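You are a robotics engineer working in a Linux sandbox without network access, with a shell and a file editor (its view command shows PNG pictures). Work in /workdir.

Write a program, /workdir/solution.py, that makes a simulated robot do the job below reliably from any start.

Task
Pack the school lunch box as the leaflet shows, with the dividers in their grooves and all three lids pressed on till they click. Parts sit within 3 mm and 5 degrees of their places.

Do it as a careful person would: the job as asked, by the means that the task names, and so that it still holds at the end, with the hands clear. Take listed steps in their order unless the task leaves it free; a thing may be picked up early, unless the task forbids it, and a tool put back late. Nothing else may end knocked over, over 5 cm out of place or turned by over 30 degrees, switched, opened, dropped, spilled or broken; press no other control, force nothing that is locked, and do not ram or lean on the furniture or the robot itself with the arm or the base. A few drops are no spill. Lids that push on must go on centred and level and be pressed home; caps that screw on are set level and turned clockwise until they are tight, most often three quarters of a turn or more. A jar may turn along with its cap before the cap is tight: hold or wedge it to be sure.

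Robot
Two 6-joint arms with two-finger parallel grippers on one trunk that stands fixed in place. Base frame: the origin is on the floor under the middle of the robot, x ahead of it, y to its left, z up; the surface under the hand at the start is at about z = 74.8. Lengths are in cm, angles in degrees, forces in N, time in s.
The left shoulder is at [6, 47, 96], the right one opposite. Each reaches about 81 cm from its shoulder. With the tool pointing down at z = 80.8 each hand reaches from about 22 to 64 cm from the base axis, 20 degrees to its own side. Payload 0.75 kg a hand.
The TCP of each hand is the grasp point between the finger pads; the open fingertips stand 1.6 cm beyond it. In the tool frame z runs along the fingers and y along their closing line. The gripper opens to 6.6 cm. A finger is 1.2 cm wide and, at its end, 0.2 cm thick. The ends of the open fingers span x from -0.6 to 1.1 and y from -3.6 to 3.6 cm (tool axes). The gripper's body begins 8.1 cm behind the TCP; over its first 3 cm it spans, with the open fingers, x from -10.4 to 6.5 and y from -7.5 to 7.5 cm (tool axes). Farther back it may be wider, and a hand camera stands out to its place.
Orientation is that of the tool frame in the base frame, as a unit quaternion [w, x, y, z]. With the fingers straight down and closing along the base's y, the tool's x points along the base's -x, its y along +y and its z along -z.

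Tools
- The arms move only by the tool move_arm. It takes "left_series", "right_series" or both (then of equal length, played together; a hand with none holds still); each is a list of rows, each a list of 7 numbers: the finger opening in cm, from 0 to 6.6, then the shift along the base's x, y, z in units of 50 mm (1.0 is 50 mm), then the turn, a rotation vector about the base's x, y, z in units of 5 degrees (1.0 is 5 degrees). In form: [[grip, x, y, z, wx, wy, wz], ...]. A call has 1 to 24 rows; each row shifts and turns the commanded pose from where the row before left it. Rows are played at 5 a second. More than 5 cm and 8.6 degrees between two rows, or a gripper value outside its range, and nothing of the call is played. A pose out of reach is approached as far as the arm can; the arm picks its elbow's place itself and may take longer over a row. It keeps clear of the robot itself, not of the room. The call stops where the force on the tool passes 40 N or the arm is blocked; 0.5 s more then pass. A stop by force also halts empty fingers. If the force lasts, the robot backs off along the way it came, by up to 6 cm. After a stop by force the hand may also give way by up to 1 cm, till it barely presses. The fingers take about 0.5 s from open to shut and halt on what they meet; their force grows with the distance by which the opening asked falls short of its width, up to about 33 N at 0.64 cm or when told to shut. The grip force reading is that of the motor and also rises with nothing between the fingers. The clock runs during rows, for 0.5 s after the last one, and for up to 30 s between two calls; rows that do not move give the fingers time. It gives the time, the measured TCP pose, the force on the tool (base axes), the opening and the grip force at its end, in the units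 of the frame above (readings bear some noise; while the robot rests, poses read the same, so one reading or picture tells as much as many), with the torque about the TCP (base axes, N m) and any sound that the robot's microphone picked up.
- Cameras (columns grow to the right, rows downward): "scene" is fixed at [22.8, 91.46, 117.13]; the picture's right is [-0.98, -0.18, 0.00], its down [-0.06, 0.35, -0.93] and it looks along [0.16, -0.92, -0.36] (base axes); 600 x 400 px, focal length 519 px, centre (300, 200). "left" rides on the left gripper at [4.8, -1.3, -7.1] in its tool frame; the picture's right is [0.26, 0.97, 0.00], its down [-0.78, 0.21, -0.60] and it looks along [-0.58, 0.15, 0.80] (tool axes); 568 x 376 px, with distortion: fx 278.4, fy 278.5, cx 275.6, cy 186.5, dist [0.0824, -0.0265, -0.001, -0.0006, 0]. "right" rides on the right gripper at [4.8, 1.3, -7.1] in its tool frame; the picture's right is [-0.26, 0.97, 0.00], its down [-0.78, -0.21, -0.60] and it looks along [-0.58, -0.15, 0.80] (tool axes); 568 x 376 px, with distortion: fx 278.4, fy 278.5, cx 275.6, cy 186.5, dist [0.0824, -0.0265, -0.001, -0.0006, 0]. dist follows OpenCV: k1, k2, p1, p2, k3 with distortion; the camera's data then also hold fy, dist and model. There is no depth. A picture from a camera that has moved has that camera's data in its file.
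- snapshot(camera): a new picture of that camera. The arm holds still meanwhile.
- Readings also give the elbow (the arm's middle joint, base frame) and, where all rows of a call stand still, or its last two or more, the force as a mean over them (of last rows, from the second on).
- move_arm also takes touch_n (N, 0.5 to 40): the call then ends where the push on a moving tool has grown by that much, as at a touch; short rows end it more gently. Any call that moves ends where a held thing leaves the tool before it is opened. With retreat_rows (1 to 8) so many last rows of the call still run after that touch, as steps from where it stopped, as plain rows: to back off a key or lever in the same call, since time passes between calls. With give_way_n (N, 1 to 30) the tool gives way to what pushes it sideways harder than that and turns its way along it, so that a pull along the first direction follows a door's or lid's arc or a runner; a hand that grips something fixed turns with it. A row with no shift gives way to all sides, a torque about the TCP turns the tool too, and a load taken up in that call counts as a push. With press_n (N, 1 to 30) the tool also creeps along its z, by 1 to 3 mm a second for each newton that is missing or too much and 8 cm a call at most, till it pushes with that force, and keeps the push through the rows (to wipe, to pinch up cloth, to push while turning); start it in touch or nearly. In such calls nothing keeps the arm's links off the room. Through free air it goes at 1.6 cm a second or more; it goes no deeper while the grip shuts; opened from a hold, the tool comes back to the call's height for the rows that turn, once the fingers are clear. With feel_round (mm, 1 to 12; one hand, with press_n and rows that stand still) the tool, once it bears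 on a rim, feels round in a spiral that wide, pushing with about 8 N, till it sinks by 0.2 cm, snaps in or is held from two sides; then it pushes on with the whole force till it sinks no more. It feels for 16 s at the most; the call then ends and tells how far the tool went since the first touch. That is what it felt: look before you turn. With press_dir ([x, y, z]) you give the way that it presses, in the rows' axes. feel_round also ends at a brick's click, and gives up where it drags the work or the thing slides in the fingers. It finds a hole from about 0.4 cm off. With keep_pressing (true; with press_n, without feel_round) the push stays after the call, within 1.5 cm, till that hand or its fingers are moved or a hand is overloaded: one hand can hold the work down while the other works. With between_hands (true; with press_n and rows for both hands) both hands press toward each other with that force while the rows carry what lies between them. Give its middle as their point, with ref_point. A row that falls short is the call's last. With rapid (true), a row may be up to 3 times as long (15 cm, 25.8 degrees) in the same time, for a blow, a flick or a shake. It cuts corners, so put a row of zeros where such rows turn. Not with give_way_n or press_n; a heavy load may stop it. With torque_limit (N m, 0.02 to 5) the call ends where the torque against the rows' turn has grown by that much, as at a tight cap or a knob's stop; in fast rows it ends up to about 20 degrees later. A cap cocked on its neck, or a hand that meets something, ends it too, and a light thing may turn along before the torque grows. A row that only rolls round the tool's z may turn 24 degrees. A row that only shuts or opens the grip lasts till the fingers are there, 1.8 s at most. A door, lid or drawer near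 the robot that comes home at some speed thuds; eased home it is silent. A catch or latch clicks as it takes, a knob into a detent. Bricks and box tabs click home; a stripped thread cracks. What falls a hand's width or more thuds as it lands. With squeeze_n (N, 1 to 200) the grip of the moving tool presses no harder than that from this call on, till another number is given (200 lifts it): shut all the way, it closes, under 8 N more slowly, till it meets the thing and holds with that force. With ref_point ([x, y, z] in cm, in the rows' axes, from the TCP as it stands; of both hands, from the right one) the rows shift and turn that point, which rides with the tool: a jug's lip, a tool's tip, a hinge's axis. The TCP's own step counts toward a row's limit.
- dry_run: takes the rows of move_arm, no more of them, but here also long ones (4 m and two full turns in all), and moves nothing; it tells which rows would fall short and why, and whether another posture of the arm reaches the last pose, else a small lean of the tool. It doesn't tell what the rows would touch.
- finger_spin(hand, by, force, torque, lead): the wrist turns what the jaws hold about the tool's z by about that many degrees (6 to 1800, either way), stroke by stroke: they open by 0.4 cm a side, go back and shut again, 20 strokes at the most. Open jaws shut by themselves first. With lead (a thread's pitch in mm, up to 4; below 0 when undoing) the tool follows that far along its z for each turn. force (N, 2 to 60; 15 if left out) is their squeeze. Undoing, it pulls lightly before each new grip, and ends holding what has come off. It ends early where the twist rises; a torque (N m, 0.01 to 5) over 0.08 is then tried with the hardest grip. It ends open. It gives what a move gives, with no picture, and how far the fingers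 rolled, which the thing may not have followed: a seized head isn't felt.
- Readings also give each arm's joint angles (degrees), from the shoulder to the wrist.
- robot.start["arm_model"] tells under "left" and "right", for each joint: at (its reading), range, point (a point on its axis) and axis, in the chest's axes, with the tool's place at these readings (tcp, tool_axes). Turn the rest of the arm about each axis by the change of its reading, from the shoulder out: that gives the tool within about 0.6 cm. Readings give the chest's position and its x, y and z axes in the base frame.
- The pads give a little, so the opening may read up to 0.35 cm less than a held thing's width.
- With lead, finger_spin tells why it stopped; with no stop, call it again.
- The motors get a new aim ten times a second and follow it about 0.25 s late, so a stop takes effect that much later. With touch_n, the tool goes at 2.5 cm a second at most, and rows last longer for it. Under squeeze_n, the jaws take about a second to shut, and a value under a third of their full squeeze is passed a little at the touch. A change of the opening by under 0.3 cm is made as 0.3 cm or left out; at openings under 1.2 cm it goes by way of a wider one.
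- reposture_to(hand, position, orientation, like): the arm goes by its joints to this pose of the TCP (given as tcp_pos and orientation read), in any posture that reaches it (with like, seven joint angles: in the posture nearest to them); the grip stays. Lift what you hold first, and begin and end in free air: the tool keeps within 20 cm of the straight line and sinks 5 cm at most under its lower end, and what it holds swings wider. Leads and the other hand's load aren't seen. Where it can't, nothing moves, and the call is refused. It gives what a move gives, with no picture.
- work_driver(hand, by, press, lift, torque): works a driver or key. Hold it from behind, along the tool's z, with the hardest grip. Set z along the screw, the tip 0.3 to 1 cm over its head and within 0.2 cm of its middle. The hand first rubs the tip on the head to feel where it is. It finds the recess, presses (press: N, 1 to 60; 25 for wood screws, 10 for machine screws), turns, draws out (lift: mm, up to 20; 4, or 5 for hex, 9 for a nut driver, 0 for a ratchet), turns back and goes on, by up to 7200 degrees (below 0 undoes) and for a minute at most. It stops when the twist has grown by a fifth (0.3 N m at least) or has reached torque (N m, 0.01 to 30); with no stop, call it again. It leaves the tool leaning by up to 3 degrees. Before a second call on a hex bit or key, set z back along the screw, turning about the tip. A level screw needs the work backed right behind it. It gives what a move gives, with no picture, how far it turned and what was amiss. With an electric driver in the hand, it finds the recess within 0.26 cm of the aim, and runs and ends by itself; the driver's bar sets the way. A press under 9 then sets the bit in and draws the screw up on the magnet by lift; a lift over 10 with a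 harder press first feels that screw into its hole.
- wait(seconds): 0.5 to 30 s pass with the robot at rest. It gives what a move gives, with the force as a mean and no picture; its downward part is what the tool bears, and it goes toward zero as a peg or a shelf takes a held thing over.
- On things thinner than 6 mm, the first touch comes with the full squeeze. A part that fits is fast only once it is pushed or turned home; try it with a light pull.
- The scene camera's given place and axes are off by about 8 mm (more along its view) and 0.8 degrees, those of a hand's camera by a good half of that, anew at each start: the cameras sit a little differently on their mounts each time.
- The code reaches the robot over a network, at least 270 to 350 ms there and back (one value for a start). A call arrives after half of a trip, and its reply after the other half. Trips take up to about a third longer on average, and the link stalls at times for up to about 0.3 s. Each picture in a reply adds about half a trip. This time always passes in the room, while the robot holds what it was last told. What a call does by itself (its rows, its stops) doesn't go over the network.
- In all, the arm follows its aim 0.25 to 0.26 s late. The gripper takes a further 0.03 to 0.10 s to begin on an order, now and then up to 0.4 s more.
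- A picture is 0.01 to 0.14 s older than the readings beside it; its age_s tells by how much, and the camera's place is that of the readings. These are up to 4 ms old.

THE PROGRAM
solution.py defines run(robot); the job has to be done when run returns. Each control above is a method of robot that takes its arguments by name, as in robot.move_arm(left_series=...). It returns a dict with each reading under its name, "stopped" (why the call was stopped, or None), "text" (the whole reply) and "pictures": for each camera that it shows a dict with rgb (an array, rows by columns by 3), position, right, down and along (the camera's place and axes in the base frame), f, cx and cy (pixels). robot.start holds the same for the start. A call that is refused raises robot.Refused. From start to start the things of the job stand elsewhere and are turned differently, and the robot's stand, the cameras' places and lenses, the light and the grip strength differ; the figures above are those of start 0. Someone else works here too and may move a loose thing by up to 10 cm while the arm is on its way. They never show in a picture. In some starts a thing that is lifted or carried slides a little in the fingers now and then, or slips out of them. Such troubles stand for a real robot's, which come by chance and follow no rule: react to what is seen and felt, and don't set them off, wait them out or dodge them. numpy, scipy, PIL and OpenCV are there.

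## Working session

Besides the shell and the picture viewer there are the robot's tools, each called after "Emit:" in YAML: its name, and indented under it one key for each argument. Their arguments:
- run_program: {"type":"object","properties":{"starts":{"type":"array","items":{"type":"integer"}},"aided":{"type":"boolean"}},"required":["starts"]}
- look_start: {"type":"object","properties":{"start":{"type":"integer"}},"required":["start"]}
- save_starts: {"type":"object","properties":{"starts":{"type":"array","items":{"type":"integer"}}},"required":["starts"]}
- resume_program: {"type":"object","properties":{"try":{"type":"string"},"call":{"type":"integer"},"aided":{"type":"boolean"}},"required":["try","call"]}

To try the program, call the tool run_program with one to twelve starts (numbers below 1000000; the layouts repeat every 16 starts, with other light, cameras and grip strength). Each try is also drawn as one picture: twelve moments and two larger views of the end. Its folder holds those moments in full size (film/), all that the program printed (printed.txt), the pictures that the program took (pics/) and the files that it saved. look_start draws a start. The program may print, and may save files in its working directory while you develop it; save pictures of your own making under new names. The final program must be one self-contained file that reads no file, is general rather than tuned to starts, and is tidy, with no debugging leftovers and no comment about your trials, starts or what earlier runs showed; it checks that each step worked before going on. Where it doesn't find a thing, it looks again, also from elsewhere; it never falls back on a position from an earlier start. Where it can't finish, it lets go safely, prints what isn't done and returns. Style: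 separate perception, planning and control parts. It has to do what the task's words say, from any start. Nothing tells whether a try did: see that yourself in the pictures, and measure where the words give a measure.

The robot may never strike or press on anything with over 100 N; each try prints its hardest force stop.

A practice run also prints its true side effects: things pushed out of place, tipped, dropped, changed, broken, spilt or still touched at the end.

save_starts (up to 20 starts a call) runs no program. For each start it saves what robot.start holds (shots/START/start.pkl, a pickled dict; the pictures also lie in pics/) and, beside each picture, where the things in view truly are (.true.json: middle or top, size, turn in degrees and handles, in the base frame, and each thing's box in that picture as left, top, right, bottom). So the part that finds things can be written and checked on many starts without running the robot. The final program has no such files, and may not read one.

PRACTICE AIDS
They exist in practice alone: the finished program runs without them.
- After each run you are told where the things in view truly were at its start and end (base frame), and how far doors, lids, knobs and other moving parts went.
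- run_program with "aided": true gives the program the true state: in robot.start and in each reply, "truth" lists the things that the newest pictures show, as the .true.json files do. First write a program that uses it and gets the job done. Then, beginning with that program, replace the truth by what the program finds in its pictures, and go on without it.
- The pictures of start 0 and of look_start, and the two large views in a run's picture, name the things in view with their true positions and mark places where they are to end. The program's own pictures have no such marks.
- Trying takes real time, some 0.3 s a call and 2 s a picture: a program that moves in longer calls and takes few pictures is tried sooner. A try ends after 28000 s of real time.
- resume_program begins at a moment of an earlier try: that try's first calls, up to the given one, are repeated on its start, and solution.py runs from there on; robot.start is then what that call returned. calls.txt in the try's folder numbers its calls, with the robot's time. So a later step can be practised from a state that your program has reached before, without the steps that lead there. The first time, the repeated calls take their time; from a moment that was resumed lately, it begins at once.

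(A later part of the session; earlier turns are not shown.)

Emit:
run_program:
  starts: [60,65,67,72,74,75,76,77,79,83,88,90]
  aided: true

```text
start 60: the program ran to its end; ended at 2438 s after 855 calls; force stops 0; side effects: none; picture: runs/018_start60/film.png
truly, at the start (base frame, cm): teal lunch box middle [56.2, 8.8, 77.1], turned -90.0 degrees; long divider middle [44.7, 43.8, 78.0], turned 0.0 degrees; short divider middle [44.4, 29.6, 78.0], turned 0.0 degrees; long divider middle [49.0, 43.8, 78.0], turned 0.0 degrees; short divider middle [48.7, 29.6, 78.0], turned 0.0 degrees; freezer block middle [67.5, -15.4, 76.8], turned 0.0 degrees; sandwich quarter middle [43.1, -1.9, 76.2], turned -20.0 degrees; sandwich quarter middle [43.7, -36.3, 77.1], turned 61.0 degrees; purple snack pot middle [59.0, -11.4, 78.5], turned -90.0 degrees; yellow snack pot middle [59.0, -21.2, 78.5], turned -90.0 degrees; satsuma middle [51.6, -16.9, 78.0], turned -90.0 degrees; chocolate muffin middle [42.9, -21.3, 78.3], turned 106.0 degrees; purple pot lid middle [67.5, -31.0, 76.6], turned -90.0 degrees; yellow pot lid middle [59.0, -31.0, 76.6], turned -90.0 degrees; lunch box lid middle [61.4, 38.8, 78.5], turned -90.0 degrees; white draining board middle [56.2, 38.8, 76.0], turned -90.0 degrees
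truly, at the end (base frame, cm): teal lunch box middle [47.9, 13.6, 77.1], turned -91.0 degrees; long divider middle [47.8, 9.8, 77.2], turned -91.0 degrees; short divider middle [48.0, 20.8, 77.2], turned -1.0 degrees; long divider middle [47.9, 17.4, 77.2], turned 89.0 degrees; short divider middle [47.7, 6.5, 77.2], turned -1.0 degrees; freezer block middle [47.9, 13.6, 76.0], turned -91.0 degrees; sandwich quarter middle [51.3, 13.6, 78.2], turned 88.0 degrees; sandwich quarter middle [43.4, -36.1, 77.4], turned -93.0 degrees; purple snack pot middle [61.6, 13.5, 77.3], turned -60.0 degrees; yellow snack pot middle [61.5, 21.5, 77.3], turned -45.0 degrees; satsuma middle [51.7, -16.7, 78.0], turned -90.0 degrees; chocolate muffin middle [42.9, -21.0, 78.3], turned 106.0 degrees; purple pot lid middle [67.5, -30.9, 76.6], turned -91.0 degrees; yellow pot lid middle [59.0, -30.8, 76.6], turned -91.0 degrees; lunch box lid middle [61.4, 38.8, 78.5], turned -90.0 degrees; white draining board middle [56.2, 38.8, 76.0], turned -90.0 degrees
Giving up: the sandwich isn't to be seen.
Not done: sandwich, purple pot, yellow pot, purple pot lid, yellow pot lid, muffin, satsuma, box lid.

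start 65: the program ran to its end; ended at 2134 s after 908 calls; force stops 0; side effects: none; picture: runs/018_start65/film.png
truly, at the start (base frame, cm): teal lunch box middle [46.2, 13.8, 77.1], turned -90.0 degrees; long divider middle [34.7, 48.8, 78.0], turned 0.0 degrees; short divider middle [34.4, 34.6, 78.0], turned 0.0 degrees; long divider middle [39.0, 48.8, 78.0], turned 0.0 degrees; short divider middle [38.7, 34.6, 78.0], turned 0.0 degrees; freezer block middle [56.5, -10.6, 76.8], turned 0.0 degrees; sandwich quarter middle [31.6, -3.4, 77.4], turned -43.0 degrees; sandwich quarter middle [30.5, -31.3, 77.1], turned 174.0 degrees; purple snack pot middle [48.0, -6.6, 78.5], turned -90.0 degrees; yellow snack pot middle [48.0, -16.4, 78.5], turned -90.0 degrees; satsuma middle [40.6, -12.1, 78.0], turned -90.0 degrees; chocolate muffin middle [32.3, -16.7, 78.3], turned -159.0 degrees; purple pot lid middle [56.6, -26.2, 76.6], turned -90.0 degrees; yellow pot lid middle [48.1, -26.2, 76.6], turned -90.0 degrees; lunch box lid middle [51.4, 43.8, 78.5], turned -90.0 degrees; grey snack board middle [45.2, -16.4, 75.4], turned -90.0 degrees
truly, at the end (base frame, cm): teal lunch box middle [37.0, 16.8, 77.1], turned -88.0 degrees; long divider middle [36.8, 20.7, 77.2], turned 92.0 degrees; short divider middle [36.8, 24.0, 77.2], turned 1.0 degrees; long divider middle [37.1, 12.9, 77.2], turned -88.0 degrees; short divider middle [37.2, 9.7, 77.2], turned 2.0 degrees; freezer block middle [36.9, 16.8, 76.0], turned 91.0 degrees; sandwich quarter middle [40.5, 16.9, 78.2], turned 91.0 degrees; sandwich quarter middle [33.5, 16.7, 78.2], turned -89.0 degrees; purple snack pot middle [40.7, 24.1, 77.7], turned -132.0 degrees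; yellow snack pot middle [32.9, 23.9, 77.7], turned -42.0 degrees; satsuma middle [33.3, 9.6, 77.2], turned -43.0 degrees; chocolate muffin middle [41.0, 9.9, 77.5], turned 161.0 degrees; purple pot lid middle [40.7, 24.1, 80.2], turned -42.0 degrees; yellow pot lid middle [32.9, 23.9, 80.2], turned -72.0 degrees; lunch box lid middle [37.0, 16.8, 81.1], turned -88.0 degrees; white draining board middle [46.2, 43.8, 76.0], turned -90.0 degrees
The lunch box is packed and closed.

start 67: the simulator could not run this start; take another

start 72: the simulator could not run this start; take another

start 74: the simulator could not run this start; take another

start 75: the simulator could not run this start; take another

start 76: the simulator could not run this start; take another

start 77: the simulator could not run this start; take another

start 79: the simulator could not run this start; take another

start 83: the simulator could not run this start; take another

start 88: the simulator could not run this start; take another

start 90: the simulator could not run this start; take another
```

```bash
cd /workdir; ls -la runs | tail -15; ls runs/018_start60 runs/018_start67 2>&1 | head -30; df -h . /tmp | cat; du -sh runs; free -m
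```

```text
drwxr-xr-x  4 agent agent 4096 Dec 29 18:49 017_start57
drwxr-xr-x  4 agent agent 4096 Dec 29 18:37 017_start58
drwxr-xr-x  4 agent agent 4096 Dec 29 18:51 017_start59
drwxr-xr-x  4 agent agent 4096 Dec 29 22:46 018_start60
drwxr-xr-x  4 agent agent 4096 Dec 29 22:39 018_start65
drwxr-xr-x  4 agent agent 4096 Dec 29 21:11 018_start67
drwxr-xr-x  4 agent agent 4096 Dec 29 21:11 018_start72
drwxr-xr-x  4 agent agent 4096 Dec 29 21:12 018_start74
drwxr-xr-x  4 agent agent 4096 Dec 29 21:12 018_start75
drwxr-xr-x  4 agent agent 4096 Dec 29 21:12 018_start76
drwxr-xr-x  4 agent agent 4096 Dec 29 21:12 018_start77
drwxr-xr-x  4 agent agent 4096 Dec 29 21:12 018_start79
drwxr-xr-x  4 agent agent 4096 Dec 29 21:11 018_start83
drwxr-xr-x  4 agent agent 4096 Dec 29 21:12 018_start88
drwxr-xr-x  4 agent agent 4096 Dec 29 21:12 018_start90
runs/018_start60:
calls.txt
film
film.png
log.pkl
moves.pkl
notes.txt
pics
printed.txt
solution.py

runs/018_start67:
notes.txt
pics
printed.txt
solution.py
Filesystem      Size  Used Avail Use% Mounted on
/dev/vda        252G  9.3G   72G  12% /
/dev/vda        252G  9.3G   72G  12% /
7.7G	runs
               total        used        free      shared  buff/cache   available
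Mem:            3984         384        3452          13         392        3600
Swap:              0           0           0
```

```bash
cd /workdir; cat dev/sum.sh; bash dev/sum.sh 018 200 60
```

```text
#!/bin/bash
# summary of a batch
for d in /workdir/runs/$1_*; do echo "== ${d##*/} $(grep END $d/notes.txt | cut -c1-60)"; grep -E "PRINT|found|REPLY|Traceback|Error|anchor" $d/notes.txt | grep -v "heard: snap" | cut -c1-${2:-170} | awk '{k=$0; $1="";$2=""; if(c[$0]++<2) print k}' | head -${3:-14}; done
== 018_start60  527  2438 END real 5623 cpu 714 pictures 328
  27   172 found 25 []
  48   246 found 32 []
 232   827 found 115 []
 287  1052 PRINT Going on after a mishap: the sandwich isn't where it should be.
 317  1230 found 163 [('sandwich', 0)]
 347  1402 found 191 [('sandwich', 0)]
 377  1618 found 219 [('sandwich', 0)]
 405  1710 PRINT Going on after a mishap: the sandwich isn't where it should be.
 411  1736 found 228 []
 466  2010 found 272 [('sandwich', 0)]
 496  2243 found 300 [('sandwich', 0)]
 525  2427 found 328 [('sandwich', 0)]
 525  2427 PRINT Giving up: the sandwich isn't to be seen.
 527  2438 PRINT Not done: sandwich, purple pot, yellow pot, purple pot lid, yellow pot lid, muffin, satsuma, box lid.
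== 018_start65  619  2134 END real 5210 cpu 454 pictures 289
  23   126 found 20 []
 619  2134 PRINT The lunch box is packed and closed.
== 018_start67 
  24   134 found 21 []
 240   849 PRINT Going on after a mishap: the sandwich isn't where it should be.
 271  1010 found 153 [('sandwich', 0)]
== 018_start72 
  24   132 found 21 []
 209   761 found 122 []
== 018_start74 
  26   149 found 23 []
 231   824 PRINT Going on after a mishap: the sandwich isn't where it should be.
== 018_start75 
  27   162 found 23 []
 179   676 found 102 []
== 018_start76 
  21   111 found 19 []
  71   266 PRINT Going on after a mishap: the long divider missed its grooves.
== 018_start77 
  24   131 found 21 []
  49   206 PRINT Going on after a mishap: the lunch box isn't where it should be.
  54   223 found 30 []
 219   777 found 119 []
== 018_start79 
  43   282 found 38 []
  51   311   REPLY stopped in row 6 (right hand): the held thing left the tool; the commanded pose is now the measured one
  51   311   anchor
  52   312 PRINT Going on after a mishap: the satsuma slipped out of the fingers.
  56   326 found 44 []
  77   390   REPLY heard: thud, thud, thud | stopped in row 5 (right hand): the held thing left the tool; the commanded pose is now the measured one
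  77   390   anchor
  78   391 PRINT Going on after a mishap: the purple pot slipped out of the fingers.
 112   546 found 79 [('purple pot', 0)]
 152   672 PRINT Going on after a mishap: the long divider can't be lined up with its place.
 172   744 found 116 []
== 018_start83 
  42   280 found 38 [('sandwich', 0)]
 101   476 found 61 []
 209   860 found 126 []
== 018_start88 
  42   288 found 38 [('box lid', 0)]
== 018_start90 
  24   134 found 21 []
 132   487 PRINT Going on after a mishap: the short divider can't be reached.
```

```bash
cd /workdir; for d in runs/018_*; do echo "$d $(stat -c %y $d/notes.txt | cut -c12-19) $(tail -1 $d/notes.txt | cut -c1-100) | $(cat $d/printed.txt | tail -2)"; done; dmesg 2>/dev/null | tail -5; grep END runs/017_*/notes.txt
```

```text
runs/018_start60 22:45:59  527  2438 END real 5623 cpu 714 pictures 328 | Giving up: the sandwich isn't to be seen.
Not done: sandwich, purple pot, yellow pot, purple pot lid, yellow pot lid, muffin, satsuma, box lid.
runs/018_start65 22:38:47  619  2134 END real 5210 cpu 454 pictures 289 | The lunch box is packed and closed.
runs/018_start67 21:30:05  271  1010 look_for [sandwich] | 
runs/018_start72 21:30:23  276   991  LETGO yellow pot fall 0.00 true [-3.98  6.87  2.9 ] foot 0.4 y-69 t1 est [-3.89  7.08  2 | 
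runs/018_start74 21:28:36  232   827    go right err [-0.35  0.01 -0.26] [0.4, -2.0, -3.1] | 
runs/018_start75 22:25:33  266   975    #149 r purple pot True 132/142 v1.05 true [ 3.8  7.1 10.6] foot 8.1 y-105 t1 est [ 3.6 | 
runs/018_start76 22:25:34  323  1030    servo [-0.13 -0.12 -0.   -0.46  0.43 -0.16] | 
runs/018_start77 21:30:33  292  1008  LETGO purple pot fall 0.00 true [3.83 7.13 3.  ] foot 0.5 y-12 t1 est [3.84 7.14 2.98] y | 
runs/018_start79 22:25:34  243   978    #156 r short divider True 35/36 v0.72 true [ 0.33 -7.4   8.  ] foot 5.3 y0 t12 est [ 0 | 
runs/018_start83 21:30:49  239   963     grip left 0 -> 4.63 2.8 | 
runs/018_start88 22:25:34  226   950    #133 r sandwich True 85/132 v0.87 true [-3.6   0.16  9.7 ] foot 8.3 y91 t1 est [-3.59  | 
runs/018_start90 21:30:45  281   974 take purple pot <right c3.5 at[-0.26  0.  ] y0 l35 t0,45> | 
runs/017_start44/notes.txt:1785  9844 END real 9339 cpu 2669 pictures 1532
runs/017_start45/notes.txt: 616  2174 END real 2177 cpu 183 pictures 353
runs/017_start46/notes.txt: 553  1893 END real 1864 cpu 108 pictures 306
runs/017_start47/notes.txt: 602  2115 END real 2051 cpu 137 pictures 312
runs/017_start48/notes.txt: 536  1878 END real 1817 cpu 115 pictures 280
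runs/017_start49/notes.txt: 624  2075 END real 2071 cpu 149 pictures 319
runs/017_start51/notes.txt: 330  1073 END real 1154 cpu 84 pictures 137
runs/017_start54/notes.txt: 536  1898 END real 1908 cpu 116 pictures 295
runs/017_start56/notes.txt: 153   660 END real 828 cpu 126 pictures 105
runs/017_start57/notes.txt: 576  1986 END real 1961 cpu 136 pictures 313
runs/017_start58/notes.txt: 351  1154 END real 1230 cpu 76 pictures 148
runs/017_start59/notes.txt: 620  2142 END real 2108 cpu 128 pictures 330
```

```bash
cd /workdir; cat src/f_scene.py
```

```text
# =============================================================================
# Perception: finding things and keeping track of them
# =============================================================================
class Thing(Frame):
    """One of the things; sightings counts the pictures that showed it where it is believed to be.

    It is doubtful if it has gone from its place, until several pictures have been searched for it."""

    def __init__(self, belief, kind):
        super().__init__(belief, None, np.eye(4), np.zeros(6))
        self.kind, self.sightings, self.doubtful = kind, 0, False
        self.grips_tried = []

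    def lose(self):
        self.sightings, self.doubtful = 0, True

    @property
    def place(self):
        return self.pose[:3, 3]

    @property
    def middle(self):
        return apply(self.pose, Z * self.kind.height / 2)


class View:
    """A picture, and the frame of the camera that took it."""

    def __init__(self, scene, picture, camera):
        self.scene, self.picture, self.camera = scene, picture, camera
        self.grippers = [(inverse(hand.tool.pose) @ camera.pose, fingers(hand.opening) + PALM * (hand.camera is not camera))
                         for hand in scene.hands.values()]

    def frozen(self):
        """The same view, to be kept while the camera moves on."""
        view = copy.copy(self)
        view.camera = Frame(Belief(), None, self.camera.pose, np.zeros(6))
        view.camera.belief.covariance = self.scene.belief.spread(self.camera, self.scene.box)
        return view

    def blur(self, at):
        """How unsure the camera's own pose makes a pose in the room."""
        rows = self.camera.sensitivity(at)
        return rows @ self.camera.belief.covariance @ rows.T + np.diag([0.1, 0.1, 0.1, 0.3, 0.3, 0.3]) ** 2

    def screens(self, without=None):
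        """The grippers and things that may hide something."""
        skipped = [without, *self.scene.fittings] if without is self.scene.box else [without]
        return self.grippers + [(inverse(thing.pose) @ self.camera.pose, thing.kind.body)
                                for thing in self.scene.known() if thing not in skipped]

    def outlines(self, kind, screens):
        """The function that gives a kind's visible outlines for a pose in the camera's frame."""
        looks = [(*look, kind.lit) for look in kind.looks]
        if kind is BOX:
            looks += [(*look, BOX.height - 0.3) for look in self.scene.fittings.values()]

        def parts(seen):
            found = []
            for colour, solids, lowest in looks:
                points, tangents = silhouette(self.picture, solids, seen)
                high = points[:, 2] > lowest
                found.append((colour, *in_view(self.picture, points[high], tangents[high], solids, seen, screens)))
            return [part for part in found if len(part[1])]
        return parts

    def fit(self, kind, guess, spread, screens):
        """Fit a kind near a pose in the room, and note how much of its outline was in view."""
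        fit = Fit(self.picture, self.outlines(kind, screens), inverse(self.camera.pose) @ guess, spread)
        whole = sum(len(silhouette(self.picture, solids, fit.pose)[0]) for _, solids in kind.looks[-1:])
        fit.visible = fit.expected / max(whole / len(kind.looks[-1][1]) ** 0.8, 1)
        return fit

    def support(self, kind, yaw, places, bare):
        """How well the picture bears out a kind's outline, at each of some places close together."""
        picture, to_camera = self.picture, inverse(self.camera.pose)
        seen = to_camera @ flat_pose(*places.mean(0), yaw)
        shifts = (places - places.mean(0)) @ to_camera[:3, :3].T
        score = np.zeros(len(places))
        for colour, solids in kind.looks:
            spacing = solids[0].radius * picture.focal[0] / max(seen[2, 3], 5) / 8
            points, tangents = silhouette(picture, solids, seen, spacing)
            points, _, normals = in_view(picture, points, tangents, solids, seen, [], margin=-150)
            if len(points) < 8:
                continue
            pixels = picture.pixels(apply(seen, points) + shifts[:, None])
            clear = picture.inside(pixels) * sample(bare, pixels)
            for reach in (2.5, max(grid_step(kind) * picture.focal[0] / seen[2, 3], 4)):
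                inner, outer = pixels - reach * normals, pixels + reach * normals
                step = np.linalg.norm(sample(picture.tones, inner) - sample(picture.tones, outer), axis=-1)
                like = sample(picture.mask(colour), inner) * (1 - 0.65 * sample(picture.mask(colour), outer))
                score += (clear * like * step / (step + 1.5)).mean(1) / 2 / len(kind.looks)
        return score

    def guesses(self, kind, around, radius, yaws):
        """The few flat poses within a radius at which a kind most likely stands."""
        picture, scene, step = self.picture, self.scene, grid_step(kind)
        offsets = np.array(list(itertools.product(np.arange(-radius, radius, step), repeat=2)))
        spots = around[:2] + offsets[np.linalg.norm(offsets, axis=1) < radius]
        places = np.c_[spots, scene.ground(kind, spots)]
        colour, solids = kind.looks[0]
        ahead = apply(inverse(self.camera.pose), places + Z * solids[0].middle[2])
        pixels = picture.pixels(ahead)
        likely = picture.inside(pixels) & (ahead[:, 2] > 3) & scene.on_table(places)
        likely &= sample(cv2.blur(picture.mask(colour), (15, 15)), pixels[None])[0] > 0.1
        places = places[likely]
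        grid = np.stack(np.meshgrid(*[np.arange(0, size, 4) for size in picture.size]), -1)
        bare = ~hidden(picture.rays(grid), np.inf, self.grippers)
        bare = cv2.resize(bare.astype(np.float32), tuple(picture.size.tolist()))
        cells = np.unique(places[:, :2] // (10 * step), axis=0, return_inverse=True)[1].ravel()
        scored = [np.zeros((0, 5))]
        for cell, yaw in itertools.product(np.unique(cells), yaws):
            group = places[cells == cell]
            scored.append(np.c_[group, np.full(len(group), yaw), self.support(kind, yaw, group, bare)])
        scored, best = np.vstack(scored), []
        while len(scored) and len(best) < 5 and scored[:, 4].max() > 0.12:
            best.append(scored[np.argmax(scored[:, 4])])
            apart = np.linalg.norm(scored[:, :2] - best[-1][:2], axis=1) > 3.5 * step
            scored = scored[apart | (np.abs(wrap(scored[:, 3] - best[-1][3], 180)) > 50)]
        return [flat_pose(*row[:4]) for row in best]


def grid_step(kind):
    return max(0.6, kind.radius / 12)


class TableMap:
    """The table from above as the pictures show it: wood counts for one, grey for minus one."""
    CELL = 0.5

    def __init__(self):
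        self.xs, self.ys = np.arange(10, 85, self.CELL), np.arange(-70, 80, self.CELL)
        self.points = np.stack(np.meshgrid(self.xs, self.ys, [TABLE + 0.8], indexing="ij"), -1)[:, :, 0]
        self.votes, self.weights = np.zeros((2, len(self.xs), len(self.ys)))

    def add(self, view):
        picture, ahead = view.picture, apply(inverse(view.camera.pose), self.points)
        pixels = picture.pixels(ahead)
        clear = picture.inside(pixels) & (ahead[..., 2] > 5)
        clear &= ~hidden(ahead / np.maximum(ahead[..., 2:], 1), ahead[..., 2], view.screens())
        weights = clear * ((view.camera.pose[2, 3] - TABLE) / np.linalg.norm(ahead, axis=-1)) ** 6
        self.votes += weights * sample(picture.mask(WOOD) - picture.mask(GREY), pixels)
        self.weights += weights

    @property
    def wood(self):
        return (self.votes / (self.weights + 0.02)).astype(np.float32)

    def mat(self, side_of, sign):
        """The pose of the grey oblong on one side of a place, and how well wood surrounds it, up to 2."""
        offsets = np.arange(-40, 41) * self.CELL
        grid = np.stack(np.meshgrid(offsets, offsets, indexing="ij"), -1)
        allowed = (np.abs(self.xs - side_of[0])[:, None] < 20) & (np.abs(sign * (self.ys - side_of[1]) - 35) < 15)
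        found = []
        for yaw in np.arange(-8, 8.1, 1.0):
            beyond = (np.abs(grid @ about_z(yaw)[:2, :2]) - MAT_HALF).max(-1)
            outer, inner = np.interp(beyond, [0, 0.4, 3], [0, 1, 0]), np.interp(beyond, [-3, -0.4, 0], [0.05, 1, 0])
            pattern = (outer / outer.sum() - inner / inner.sum()).astype(np.float32)
            scores = cv2.filter2D(self.wood, -1, pattern, borderType=cv2.BORDER_CONSTANT) * allowed
            row, column = np.unravel_index(np.argmax(scores), scores.shape)
            found.append((flat_pose(self.xs[row], self.ys[column], TABLE, yaw), scores[row, column]))
        return max(found, key=lambda entry: entry[1])

    def near_edge(self, mats):
        """The x at which the wood begins in front of the mats."""
        corners = np.vstack([apply(mat.pose, MAT.foot) for mat in mats])
        span = (self.ys > corners[:, 1].min()) & (self.ys < corners[:, 1].max())
        profile = self.votes[:, span].sum(1) / (self.weights[:, span].sum(1) + 1e-3)
        rises = np.correlate(profile, np.repeat([-1, 1], 5), "same") * (self.xs < corners[:, 0].min())
        return self.xs[np.argmax(rises)] if rises.max() > 2.5 else corners[:, 0].min()


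class Scene:
    """Everything that is known about the hands and the things."""
    FLAT = np.array([0.6, 0.6, 0.04, 0.2, 0.2, 5.0])
    LEANING = np.array([0.6, 0.6, 0.3, 4.0, 4.0, 6.0])
    IN_GRIP = np.array([0.3, 0.08, 0.3, 1.0, 5.0, 1.0])

    def __init__(self, kinds):
        self.belief = Belief()
        self.hands = {side: Hand(self.belief, side) for side in SIDES}
        self.box = Thing(self.belief, BOX)
        self.mats = [Thing(self.belief, MAT) for _ in range(2)]
        self.parts = [Thing(self.belief, kind) for kind in kinds]
        self.things = [self.box] + self.parts
        self.fittings = {}
        self.near_edge, self.far_edge = 0.0, 85.0

    def known(self):
        """The loose things whose places are known."""
        return [thing for thing in self.things if thing.sightings]

    def tracked(self):
        return [thing for thing in self.known() if thing not in self.fittings]

    def packed(self):
        return [thing for thing in self.known() if thing.parent and not self.holder(thing)]

    def holder(self, thing):
        return next((hand for hand in self.hands.values() if hand.held is thing), None)

    def free_sides(self):
        return [side for side, hand in self.hands.items() if not hand.held]

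    def fix(self, divider, local):
        """A divider sits in its grooves: from now on its top edge counts as a part of the box."""
        self.belief.reset(divider, self.box, local, np.zeros(6))
        colour, solids = divider.kind.looks[0]
        self.fittings[divider] = (colour, [Solid(apply(local, solids[0].corners))])

    def on_table(self, places):
        return (places[..., 0] > self.near_edge - 1.5) & (places[..., 0] < self.far_edge)

    def settle_mats(self, table_map):
        """Take the two mats and the room to work in from a map; False if it doesn't show them well."""
        found = [table_map.mat(self.box.place, sign) for sign in (1, -1)]
        if min(score for _, score in found) < 0.8:
            return False
        for mat, (at, _) in zip(self.mats, found):
            mat.local, mat.sightings = at, 1
        self.near_edge = table_map.near_edge(self.mats)
        self.far_edge = max(apply(mat.pose, MAT.foot)[:, 0].max() for mat in self.mats) + 3
        return True

    def ground(self, kind, spots):
        """The height at which a thing would stand at each spot."""
        heights = np.full(len(spots), TABLE)
        bases = [(mat, MAT_HALF, MAT_HEIGHT) for mat in self.mats]
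        bases += [(self.box, (7.5, 10.5), BOX.height if kind is BOX_LID else BOX_FLOOR)]
        bases += [(part, (7.5, 3.0), BOX_FLOOR + part.kind.height) for part in self.packed() if part.kind is FREEZER_BLOCK]
        for base, half, height in bases:
            if base.sightings and base.kind is not kind:
                inside = np.abs(apply(inverse(base.pose), np.c_[spots, heights])[:, :2]) < half
                heights[inside.all(1)] = TABLE + height
        return heights

    def rests(self, kind, near):
        """The ways a thing may rest near a pose, flat or leaning on a mat's edge: (pose, sigmas)."""
        spot, yaw = near[:2, 3], yaw_of(near)
        heights = set(self.ground(kind, spot + 0.7 * np.array([[0, 0], [1, 0], [-1, 0], [0, 1], [0, -1]])))
        ways = [(flat_pose(*spot, height, yaw), self.FLAT) for height in heights]
        if kind is not BOX and np.linalg.norm(spot - self.box.place[:2]) < 11:
            ways += [(flat_pose(*spot, max(heights), yaw), self.LEANING)]
        for mat in [mat for mat in self.mats if mat.sightings]:
            local = apply(inverse(mat.pose), near[:3, 3])[:2]
            beyond = np.abs(local) - MAT_HALF
            outward = mat.pose[:3, np.argmax(beyond)] * np.sign(local[np.argmax(beyond)])
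            extent = (kind.foot @ about_z(yaw).T @ outward).max()
            if -0.8 < beyond.max() < extent + 0.8:
                angle = np.arctan2(MAT_HEIGHT, max(beyond.max(), 0.3) + extent)
                rotation = turn(np.cross(Z, outward) * angle / DEG) @ about_z(yaw)
                ways.append((pose((*spot, TABLE + extent * np.sin(angle)), rotation), self.LEANING))
        return ways

    def absorb(self, view, frame, fit, floor, slack=None):
        """Take in a fit. Where it is too surprising, the frame has moved within its slack."""
        rows, values = fit.measurement(inverse(view.camera.pose) @ frame.pose)
        noise = np.eye(len(values)) + rows @ np.diag(np.square(floor)) @ rows.T
        rows = rows @ self.belief.relative(frame, view.camera)
        if slack is not None and self.belief.surprise(rows, values, noise) > 20:
            self.belief.doubt(frame, slack)
        self.belief.update(rows, values, noise)

    @staticmethod
    def floor(kind):
        """How far a fit may be off, whatever the number of its points."""
        return [0.03, 0.03, 0.05] + [1.2 / kind.radius] * 3 if kind.period else [0.04, 0.04, 0.08, 1.0, 1.0, 1.0]

    def appearance(self, thing):
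        holder = self.holder(thing)
        if holder and thing.kind.soft:
            return squashed(thing.kind, int(holder.opening * 10 + 1))
        return thing.kind.shaded if thing.parent and not holder else thing.kind

    def track(self, view, thing):
        """Whether the picture shows a thing about where it is believed to be; None if it can't tell."""
        screens, kind = view.screens(thing), self.appearance(thing)
        slacks = [self.IN_GRIP] if self.holder(thing) else [self.FLAT] + [self.LEANING] * bool(thing.parent)
        spread = self.belief.spread(thing, view.camera) + np.diag([0.06, 0.06, 0.06, 0.3, 0.3, 0.3]) ** 2
        fit, needed = view.fit(kind, thing.pose, spread, screens), slacks[0]
        if fit.expected < (20 if fit.visible > 0.2 else 55):
            return None
        for slack, enough in zip(slacks, (0.8, 0.6)):
            if fit.share < enough:
                wider = view.fit(kind, thing.pose, spread + np.diag(slack) ** 2, screens)
                if wider.matched > fit.matched / enough + 4:
                    fit, needed = wider, slack
        if fit.share < 0.55:
            return False if fit.visible > 0.45 and fit.share < 0.45 else None
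        self.absorb(view, thing, fit, self.floor(kind), needed)
        thing.sightings += 1
        return True

    def weigh(self, view, kind, near, screens, visible):
        """Convincing fits of the ways to rest near a pose: (merit, kind, fit, resting pose, its sigmas)."""
        found = []
        for rest, sigmas in self.rests(kind, near):
            for turned in [rest] + [rest @ flat_pose(0, 0, 0, 180)] * (kind.period == 360):
                blur = view.blur(turned)
                fit = view.fit(kind, turned, blur + np.diag(sigmas) ** 2, screens)
                step = step_of(inverse(turned) @ view.camera.pose @ fit.pose)
                strain = step @ np.linalg.solve(blur + np.diag(sigmas * [3, 3, 1, 1, 1, 3]) ** 2, step)
                merit = fit.share - 0.01 * strain - 0.02 * (sigmas is self.LEANING)
                if fit.visible > visible and fit.expected > 20 and merit > 0.68:
                    found.append((merit + 0.1 * min(fit.visible, 1), kind, fit, turned, sigmas))
        return found

    def candidates(self, view, kind, around, radius):
        yaws = np.arange(0, 180, 60 / kind.radius) if kind.period else [0]
        if kind is BOX:
            yaws = np.arange(-40, 41, 8)
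        screens, found = view.screens(), []
        wide = np.diag(self.FLAT * [1, 1, 4, 10, 10, 1] * grid_step(kind) / 0.6) ** 2
        for guess in view.guesses(kind, around, radius, yaws):
            rough = view.fit(kind, guess, view.blur(guess) + wide, screens)
            if rough.share > 0.35:
                found += self.weigh(view, kind, view.camera.pose @ rough.pose, screens, 0.5)
        return found

    def adopt(self, view, thing, candidates):
        _, kind, fit, rest, sigmas = max(candidates, key=lambda entry: entry[0])
        self.belief.reset(thing, None, rest, sigmas * [3, 3, 1, 1, 1, 3 * bool(kind.period)])
        self.absorb(view, thing, fit, self.floor(kind))

    def search(self, view, thing, around, radius):
        """Look for a thing in one picture; True if it is found."""
        sightings, thing.sightings = thing.sightings, 0
        found = [entry for entry in self.candidates(view, thing.kind, around, radius) if not self.taken(thing.kind, entry[3])]
        if found:
            self.adopt(view, thing, found)
        thing.sightings, thing.doubtful = sightings + bool(found), thing is not self.box
        return bool(found)

    def reconsider(self, view, thing):
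        """From close by, decide anew which way round a thing is; True if it was seen."""
        found = self.weigh(view, thing.kind, thing.pose, view.screens(thing), 0.3)
        if found:
            self.adopt(view, thing, found)
        return bool(found)

    def follow(self, view, thing):
        """Track a thing, and look round it if it has been moved; None if the picture can't tell."""
        seen = self.track(view, thing)
        if seen is False and not thing.parent:
            return self.search(view, thing, thing.place, 13)
        return seen

    def taken(self, kind, at):
        """Whether a known thing already fills the room that a thing at this pose would need."""
        for other in self.known():
            if kind is BOX and other.parent or kind is BOX_LID and (other.parent or other is self.box):
                continue
            points = apply(inverse(other.pose) @ at, kind.wire * 0.8 + Z * 0.1 * kind.height)
            middles = np.linalg.norm(apply(at, Z * kind.height / 2) - other.middle)
            if middles < 1.5 or any((solid.distance(points) < 0).any() for solid in other.kind.body):
                return True
        return False

    def locate_fingers(self, hand, pictures):
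        """Fit the open fingers: they alone stay dark in pictures from different places."""
        picture = Picture({**pictures[0].data, "rgb": np.sort([picture.rgb for picture in pictures], 0)[-2]})
        points, tangents = finger_edges(hand.opening)
        spread = self.belief.spread(hand.tool, hand.camera) + np.diag([0.15, 0.15, 0.15, 0.1, 0.1, 0.1]) ** 2
        fit = Fit(picture, lambda seen: [(BLACK, *in_view(picture, points, tangents, [], seen, []))],
                  inverse(hand.camera.local), spread)
        if fit.share > 0.6:
            self.absorb(View(self, picture, hand.camera), hand.tool, fit, [0.01, 0.01, 0.02, 0.03, 0.03, 0.03])
        return fit.share > 0.6


class Claim(Thing):
    """A thing as one picture seems to show it, to be borne out by other pictures."""

    def __init__(self, kind, rest, sigmas):
        super().__init__(Belief(), kind)
        self.belief.reset(self, None, rest, sigmas)
        self.rest, self.sigmas, self.marks = rest, sigmas, []

    @property
    def merit(self):
        """The mean mark without the worst fifth; few marks count for less."""
        marks = sorted(self.marks)[(len(self.marks) + 1) // 5:]
        return sum(marks) / (len(marks) + 0.3)

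    def covers(self, kind, rest, sigmas):
        """Whether that would be the same claim again."""
        shift, turned = np.abs(rest - self.rest)[:3, 3], wrap(yaw_of(rest) - yaw_of(self.rest), kind.period or 1)
        return kind is self.kind and sigmas is self.sigmas and (shift < (0.5, 0.5, 0.3)).all() and abs(turned) < 8

    def hear(self, view):
        """Mark how well a view agrees, if it shows the place."""
        blur = view.blur(self.pose)
        fit = view.fit(self.kind, self.pose, self.belief.covariance + blur, view.screens())
        if fit.visible > 0.4 and fit.expected > 20:
            rows, values = fit.measurement(inverse(view.camera.pose) @ self.pose)
            noise = np.eye(len(values)) + rows @ (blur + np.diag(np.square(Scene.floor(self.kind)))) @ rows.T
            self.marks.append(fit.share - 0.015 * min(self.belief.surprise(rows, values, noise), 20))
            if self.marks[-1] > 0.6:
                self.belief.update(rows, values, noise)
                self.sightings += 1


class Census:
    """Finds some things in several pictures together. The claims that they bear out best win."""

    def __init__(self, scene, things):
        self.scene, self.things = scene, things
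        self.views, self.claims = [], []
        for thing in things:
            thing.sightings, thing.doubtful = 0, False

    def add(self, view, around):
        """Take in a frozen view, and place the things anew; True once all of them are certain."""
        for thing in self.things:
            thing.sightings = 0
        for claim in self.claims:
            claim.hear(view)
        self.views.insert(0, view)
        for kind in dict.fromkeys(thing.kind for thing in self.things):
            for _, _, _, rest, sigmas in self.scene.candidates(view, kind, around, 35):
                if not any(claim.covers(kind, rest, sigmas) for claim in self.claims):
                    self.claims.append(Claim(kind, rest, sigmas))
                    for witness in self.views:
                        self.claims[-1].hear(witness)
        return self.settle() == len(self.things)

    def settle(self):
        """Give each thing the best claim that leaves room for the others; how many are certain."""
        certain = 0
        for claim in sorted(self.claims, key=lambda claim: -claim.merit):
            thing = next((thing for thing in self.things if thing.kind is claim.kind and not thing.sightings), None)
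            if thing and claim.merit > 0.58 and not self.scene.taken(claim.kind, claim.pose):
                sigmas = claim.sigmas * [0.6, 0.6, 1, 1, 1, 0.5 * bool(claim.kind.period)]
                self.scene.belief.reset(thing, None, claim.pose, sigmas)
                thing.sightings = claim.sightings
                certain += claim.sightings > 2 and claim.merit > 0.7
        return certain
```

```bash
cd /workdir; cat dev/nt.sh; bash dev/nt.sh 018_start60 232 412 170 | grep -v "  go " | head -90
```

```text
#!/bin/bash
# nt.sh run from to : notes without routine tracking lines
awk -v a=$2 -v b=$3 '$1>=a && $1<=b' /workdir/runs/$1/notes.txt | grep -v "servo\|  go \| True [0-9]*/\| None [0-9]*/\|  grip .* 0 -> 0.0\|^ *[0-9]* *[0-9]* DONE" | sed 's/the commanded pose is now the measured one//; s/  */ /g' | cut -c1-${4:-170}
 232 827 found 115 []
 232 827 move_to freezer block P[46. -3. 74.8] <right c5.8 at[-1.79 0. ] y0 l35 t0,0>
 232 827 take freezer block <right c5.8 at[-1.79 0. ] y0 l35 t0,0>
 240 849 grip right 0 -> 5.34 26.2
 241 851 set_down right goal[46. -3. 74.8] 2.0
 253 884 take freezer block <left c17.9 at[-3.08 0. ] y0 l25 t0,0>
 260 906 grip left 0 -> 5.34 26.5
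 261 908 set_down left goal[0. 0. 0.33] 4.869999999999999
 270 938 LETGO freezer block fall 2.72 true [ 0.1 -0.1 3.9] foot 3.0 y-91 t1 est [-0.02 -0.04 3.88] y-0.1 t0.3
 278 960 INSPECT freezer block true [0.1 0. 1.2] foot 0.4 y-91 t0 est [ 0.09 -0.01 1.13] y-0.0 t0.4
 278 960 move_to sandwich P[42. -4. 74.8] <right c2.6 at[0.67 0. ] y0 l-15 t0,0>
 278 960 take sandwich <right c2.6 at[0.67 0. ] y0 l-15 t0,0>
 286 1050 grip right 0 -> 3.06 2.8
 287 1052 !! take Trouble("the sandwich isn't where it should be")
 287 1052 !! move_to Trouble("the sandwich isn't where it should be")
 287 1052 PRINT Going on after a mishap: the sandwich isn't where it should be.
 287 1052 look_for [sandwich] [ 44.76 -35.77 75.59]
 301 1129 #146 l sandwich False 9/21 v0.75 
 313 1207 #158 l purple pot False 9/21 v0.65 
 317 1230 #162 l sandwich False 3/21 v0.72 
 317 1230 found 163 [('sandwich', 0)]
 317 1230 look_for [sandwich]
 347 1402 found 191 [('sandwich', 0)]
 347 1402 look_for [sandwich,sandwich,purple pot,yellow pot,purple pot lid,yellow pot lid]
 377 1618 found 219 [('sandwich', 0)]
 377 1618 move_to sandwich P[42. -4. 74.8] <right c1.6 at[0.12 0. ] y0 l20 t180,180>
 377 1618 take sandwich <right c1.6 at[0.12 0. ] y0 l20 t180,180>
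 385 1646 grip right 0 -> 4.73 3.0
 386 1649 set_down right goal[42. -4. 74.8] 2.0
 398 1686 take sandwich <left c3.4 at[-0.06 0. ] y0 l30 t180,0>
 405 1710 #224 l sandwich False 60/122 v0.82 
 405 1710 !! take Trouble("the sandwich isn't where it should be")
 405 1710 PRINT Going on after a mishap: the sandwich isn't where it should be.
 405 1710 look_for [sandwich] [42.72 -4.94 74.82]
 411 1736 found 228 []
 411 1736 take sandwich <left c4.3 at[0.67 0. ] y0 l-15 t0,180>
```

```bash
cd /workdir; cat src/e_things.py; cat dev/b8.py dev/b3.py dev/rb.py
```

```text
# =============================================================================
# Perception: what the things and the grippers look like
# =============================================================================
TABLE = 74.8
BOX_FLOOR = 0.33
MAT_HEIGHT = 1.2
MAT_HALF = (14.5, 13.5)
POT_LID_SEAT = 4.47

TEAL = Colour((150, 165, 198, 207), (0.12, 0.28), (8, 20))
PALE_TEAL = Colour((150, 165, 205, 215), (0.08, 0.18), (8, 20))
BLUE = Colour((194, 203, 228, 240), (0.15, 0.35), (20, 40))
PURPLE = Colour((232, 248, 300, 325), (0.1, 0.3), (8, 20))
YELLOW = Colour((34, 43, 64, 72), (0.15, 0.35), (25, 50))
GREEN = Colour((56, 64, 105, 130), (0.15, 0.35), (15, 30))
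ORANGE = Colour((12, 20, 50, 58), (0.35, 0.65), (40, 110))
CREAM = Colour((15, 28, 66, 80), (-1, 0, 0.35, 0.6), (70, 150))
BROWN = Colour((-50, -35, 18, 28), (0.12, 0.3), (0, 5, 130, 230))
WOOD = Colour((8, 16, 38, 46), (0.25, 0.4), (15, 30))
GREY = Colour((-200, -190, 190, 200), (-1, 0, 0.2, 0.38), (10, 25))
BLACK = Colour((-200, -190, 190, 200), (-1, 0, 1, 2), (-1, 0, 70, 130))


def pale_on_blue(hsv):
    """A soft test for thin marks that are paler than the blue round them."""
    white = hsv[..., 2] * (1 - hsv[..., 1])
    ground = cv2.morphologyEx(white, cv2.MORPH_OPEN, np.ones((9, 9)))
    return np.interp((white - ground) / (ground + 10), [0.1, 0.3], [0, 1]) * BLUE(hsv)


class Kind:
    """A kind of thing. Its frame stands on the middle of its foot; fingers close along its y.

    It looks the same after a turn by its period, and a round thing has the period 0.
    Only so much of its outline counts as lies above the height from which on it is lit."""

    def __init__(self, name, period, looks, body=None, soft=False, lit=-np.inf):
        self.name, self.period, self.looks, self.soft, self.lit = name, period, looks, soft, lit
        self.body = body or [solid for _, solids in looks for solid in solids]
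        self.shaded = self
        self.wire = np.vstack([solid.wire() for solid in self.body])
        self.height = self.wire[:, 2].max()
        self.radius = np.linalg.norm(self.wire[:, :2], axis=1).max()
        self.foot = self.wire[self.wire[:, 2] < 0.3]

    def in_shade(self, lit, looks=None):
        """Note what to go by in the shade of the box."""
        self.shaded = Kind(self.name, self.period, looks or self.looks, self.body, lit=lit)
        return self


@functools.lru_cache(maxsize=None)
def squashed(kind, millimetres):
    """A soft kind as it looks between the fingers."""
    scale = np.array([1, min(millimetres / 20 / kind.wire[:, 1].max(), 1), 1])
    return Kind(kind.name, kind.period, [(colour, [Solid(solid.corners * scale) for solid in solids])
                                         for colour, solids in kind.looks])


def oval(radius, half_height, centre, lowest):
    """The profile of an ellipsoid, from a latitude up."""
    angles = np.linspace(lowest, 88, int((90 - lowest) / 12) + 2) * DEG
    return list(zip(radius * np.cos(angles), centre + half_height * np.sin(angles)))


def pot_kinds(name, colour):
    """A snack pot, its lid, and the two as one."""
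    cup = lathe((2.15, 0), (2.3, 0.15), (2.53, 4.0))
    collar = lathe((2.67, 3.95), (2.77, 4.1), (2.56, 4.9), (2.46, 5.0))
    lid, lid_on = [lathe((2.83, z), (2.85, z + 1.09), (2.74, z + 1.2)) for z in (0, POT_LID_SEAT)]
    return (Kind(f"{name} pot", 0, [(colour, [cup, collar])]).in_shade(3.9),
            Kind(f"{name} pot lid", 0, [(colour, [lid])]),
            Kind(f"closed {name} pot", 0, [(colour, [cup, collar, lid_on])]).in_shade(3.9))


BOX = Kind("lunch box", 180, [(TEAL, [Solid(oblong(7.8, 10.8, 4.6, 0.6), oblong(7.8, 10.8, 0.3, 0.6),
                                            oblong(7.6, 10.6, 0, 0.6)), slab(8.2, 11.2, 3.45, 3.75, 0.1)])],
           [block((s * 7.5, s * 7.8), (-10.8, 10.8), (0, 4.6)) for s in (1, -1)]
           + [block((-7.8, 7.8), (s * 10.5, s * 10.8), (0, 4.6)) for s in (1, -1)]
           + [block((s * 7.8, s * 8.2), (-11.2, 11.2), (3.45, 3.75)) for s in (1, -1)]
           + [block((-8.2, 8.2), (s * 10.8, s * 11.2), (3.45, 3.75)) for s in (1, -1)])
MAT = Kind("mat", 180, [(GREY, [slab(*MAT_HALF, 0, MAT_HEIGHT, 1.0, 0.1)])])
LONG_DIVIDER = Kind("long divider", 360, [(GREEN, [slab(7.45, 0.15, 0, 4.1), block((-0.5, 0.5), (0, 0.65), (0, 3.9))])])
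SHORT_DIVIDER = Kind("short divider", 180, [(ORANGE, [slab(3.3, 0.15, 0, 4.1)])])
FREEZER_BLOCK = Kind("freezer block", 180, [(BLUE, [slab(6.8, 2.7, 0, 1.55, 0.5, 0.25)])]).in_shade(0, [
    (pale_on_blue, [block((x - 0.18, x + 0.18), (-2, 2), (1.55, 1.6)) for x in 1.3 * np.arange(-4, 5)]),
    (BLUE, [slab(6.8, 2.7, 1.05, 1.55, 0.5, 0.24)])])
SANDWICH = Kind("sandwich", 180, [(CREAM, [slab(3.1, 2.6, 0, 2.7, 0.3, 0.1)])], soft=True)
PURPLE_POT, PURPLE_LID, CLOSED_PURPLE_POT = pot_kinds("purple", PURPLE)
YELLOW_POT, YELLOW_LID, CLOSED_YELLOW_POT = pot_kinds("yellow", YELLOW)
MUFFIN = Kind("muffin", 0, [(BROWN, [lathe((1.85, 0), (2.55, 2.8)), lathe((2.4, 2.55), *oval(2.7, 1.7, 2.95, 0))])],
              soft=True).in_shade(2.7, [(BROWN, [lathe((2.4, 2.8), *oval(2.72, 1.7, 3.2, 0))])])
SATSUMA = Kind("satsuma", 0, [(ORANGE, [lathe(*oval(2.7, 2.25, 1.9, -57.5))])],
               soft=True).in_shade(2.0, [(ORANGE, [lathe(*oval(2.7, 2.25, 2.25, -57.5))])])
BOX_LID = Kind("box lid", 180, [(GREEN, [slab(4.0, 0.75, 3.0, 5.0, 0.3, 0.15)]),
                                (PALE_TEAL, [slab(11.15, 8.15, 0, 3.0, 0.15)])])

DIVIDERS = (LONG_DIVIDER, SHORT_DIVIDER)
LIDS = (PURPLE_LID, YELLOW_LID, BOX_LID)

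FINGERTIP = np.array([0.45, 0.0, 1.6])


@functools.lru_cache(maxsize=None)
def finger_solids(millimetres):
    blade = [(0.96, 0, 1.6), (-0.07, 0, 1.6), (0.96, 0.07, 1.6), (-0.07, 0.07, 1.6),
             (-2.39, 0.59, -5.5), (2.45, 0.5, -5.5), (2.1, 2.35, -3.9), (-1.9, 2.35, -3.9)]
    root = list(itertools.product((-2, 3.05), (0.1, 2.9), (-5.15, -7.5))) + [(2.1, 2.9, -4.3), (2.1, 0.1, -4.3)]
    return [Solid((np.array(part) + Y * millimetres / 20) * [1, sign, 1]) for part in (blade, root) for sign in (1, -1)]


def fingers(opening):
    return finger_solids(int(round(opening * 10)))


PALM = [block((-3.2, 3), (-7.6, 7.6), (-10.2, -8.1)), block((3, 6.5), (-2.8, 2.8), (-9.5, -7.1)),
        block((-11.5, -3), (-3.5, 3.5), (-14, -9.9)), block((-3.5, 3), (-3, 3), (-22, -10))]


def finger_edges(opening):
    """Points on those edges of the fingers that the hand's own camera sees sharply, and their directions."""
    corners = np.array([(0.96, 0, 1.6), (-0.07, 0, 1.6), (-1.57, 0.38, -3), (0.96, 0.07, 1.6), (1.91, 1.96, -3)])
    points, tangents = [], []
    for sign in (1, -1):
        placed = (corners + Y * opening / 2) * [1, sign, 1]
        for a, b, shares in [(0, 1, np.linspace(0.25, 0.75, 8)), (1, 2, np.linspace(0.05, 0.8, 24)),
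                             (4, 3, np.linspace(0.45, 0.95, 20))]:
            points += [placed[a] + share * (placed[b] - placed[a]) for share in shares]
            tangents += [sign * (placed[a] - placed[b])] * len(shares)
    return np.array(points), np.array(tangents)
# overlay of a held thing: b8.py RUN kind pics...
exec(open('/workdir/dev/rb.py').read())
ims=[]
for i in map(int,sys.argv[3:]):
    job,sc,L=rebuild(sys.argv[1],i); s=L[i]; s['c']['rgb']=cv2.imdecode(s['c']['rgb'],1); p=Picture(s['c'])
    t=[t for t in sc.things if t.kind.name==sys.argv[2]][0]
    h=min(sc.hands.values(),key=lambda h:np.linalg.norm(h.tool.pose[:3,3]-t.place))
    if np.linalg.norm(h.tool.pose[:3,3]-t.middle)<4 and h.opening<GRIPS[t.kind].width+.1: h.held=t
    cam=Frame(Belief(),None,s['cam'],np.zeros(6)); v=View(sc,p,cam)
    v.grippers=[(inverse(T)@s['cam'],fingers(o)+PALM*(k!=s['side'])) for k,(T,o) in s['tools'].items()]
    ims.append(label(overlay(p,v.outlines(sc.appearance(t),v.screens(t))(inverse(s['cam'])@t.pose)),i))
sheet(ims,3,'a')
exec(open('/workdir/dev/u1.py').read())
L=load(sys.argv[1]); ims=[]
for i in map(int,sys.argv[2:]):
    s=L[i]; ims.append(label(gam(s['c']['rgb'],.75),i))
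sheet(ims,2,'a',1.6 if len(ims)<5 else 1)
exec(open('/workdir/dev/u1.py').read())
import re
class R:
    start=pickle.load(open('/workdir/shots/0/start.pkl','rb')); Refused=KeyError
def rebuild(run,i):
    L=pickle.load(open(f'/workdir/runs/{run}/log.pkl','rb')); s=L[i]
    job=Job(R); sc=job.scene
    for t,(n,P,k) in zip(sc.things,s['things']): t.kind,t.local,t.sightings=KINDS[n],P,k
    for m,P in zip(sc.mats,s['mats']): m.local,m.sightings=P,1
    sc.near_edge,sc.far_edge=map(float,re.findall(r'mats True edges (\S+) (\S+)',open(f'/workdir/runs/{run}/notes.txt').read())[-1])
    for t in sc.parts:
        if t.sightings and (np.abs(apply(inverse(sc.box.pose),t.place)[:2])<(8,11)).all() and t.place[2]<80: t.parent,t.local=sc.box,inverse(sc.box.pose)@t.local
    for k,(T,o) in s['tools'].items(): sc.hands[k].flange.readings=joints_for(k,T); sc.hands[k].opening=o
    job.tray=sc.mats[0]
    return job,sc,L
```

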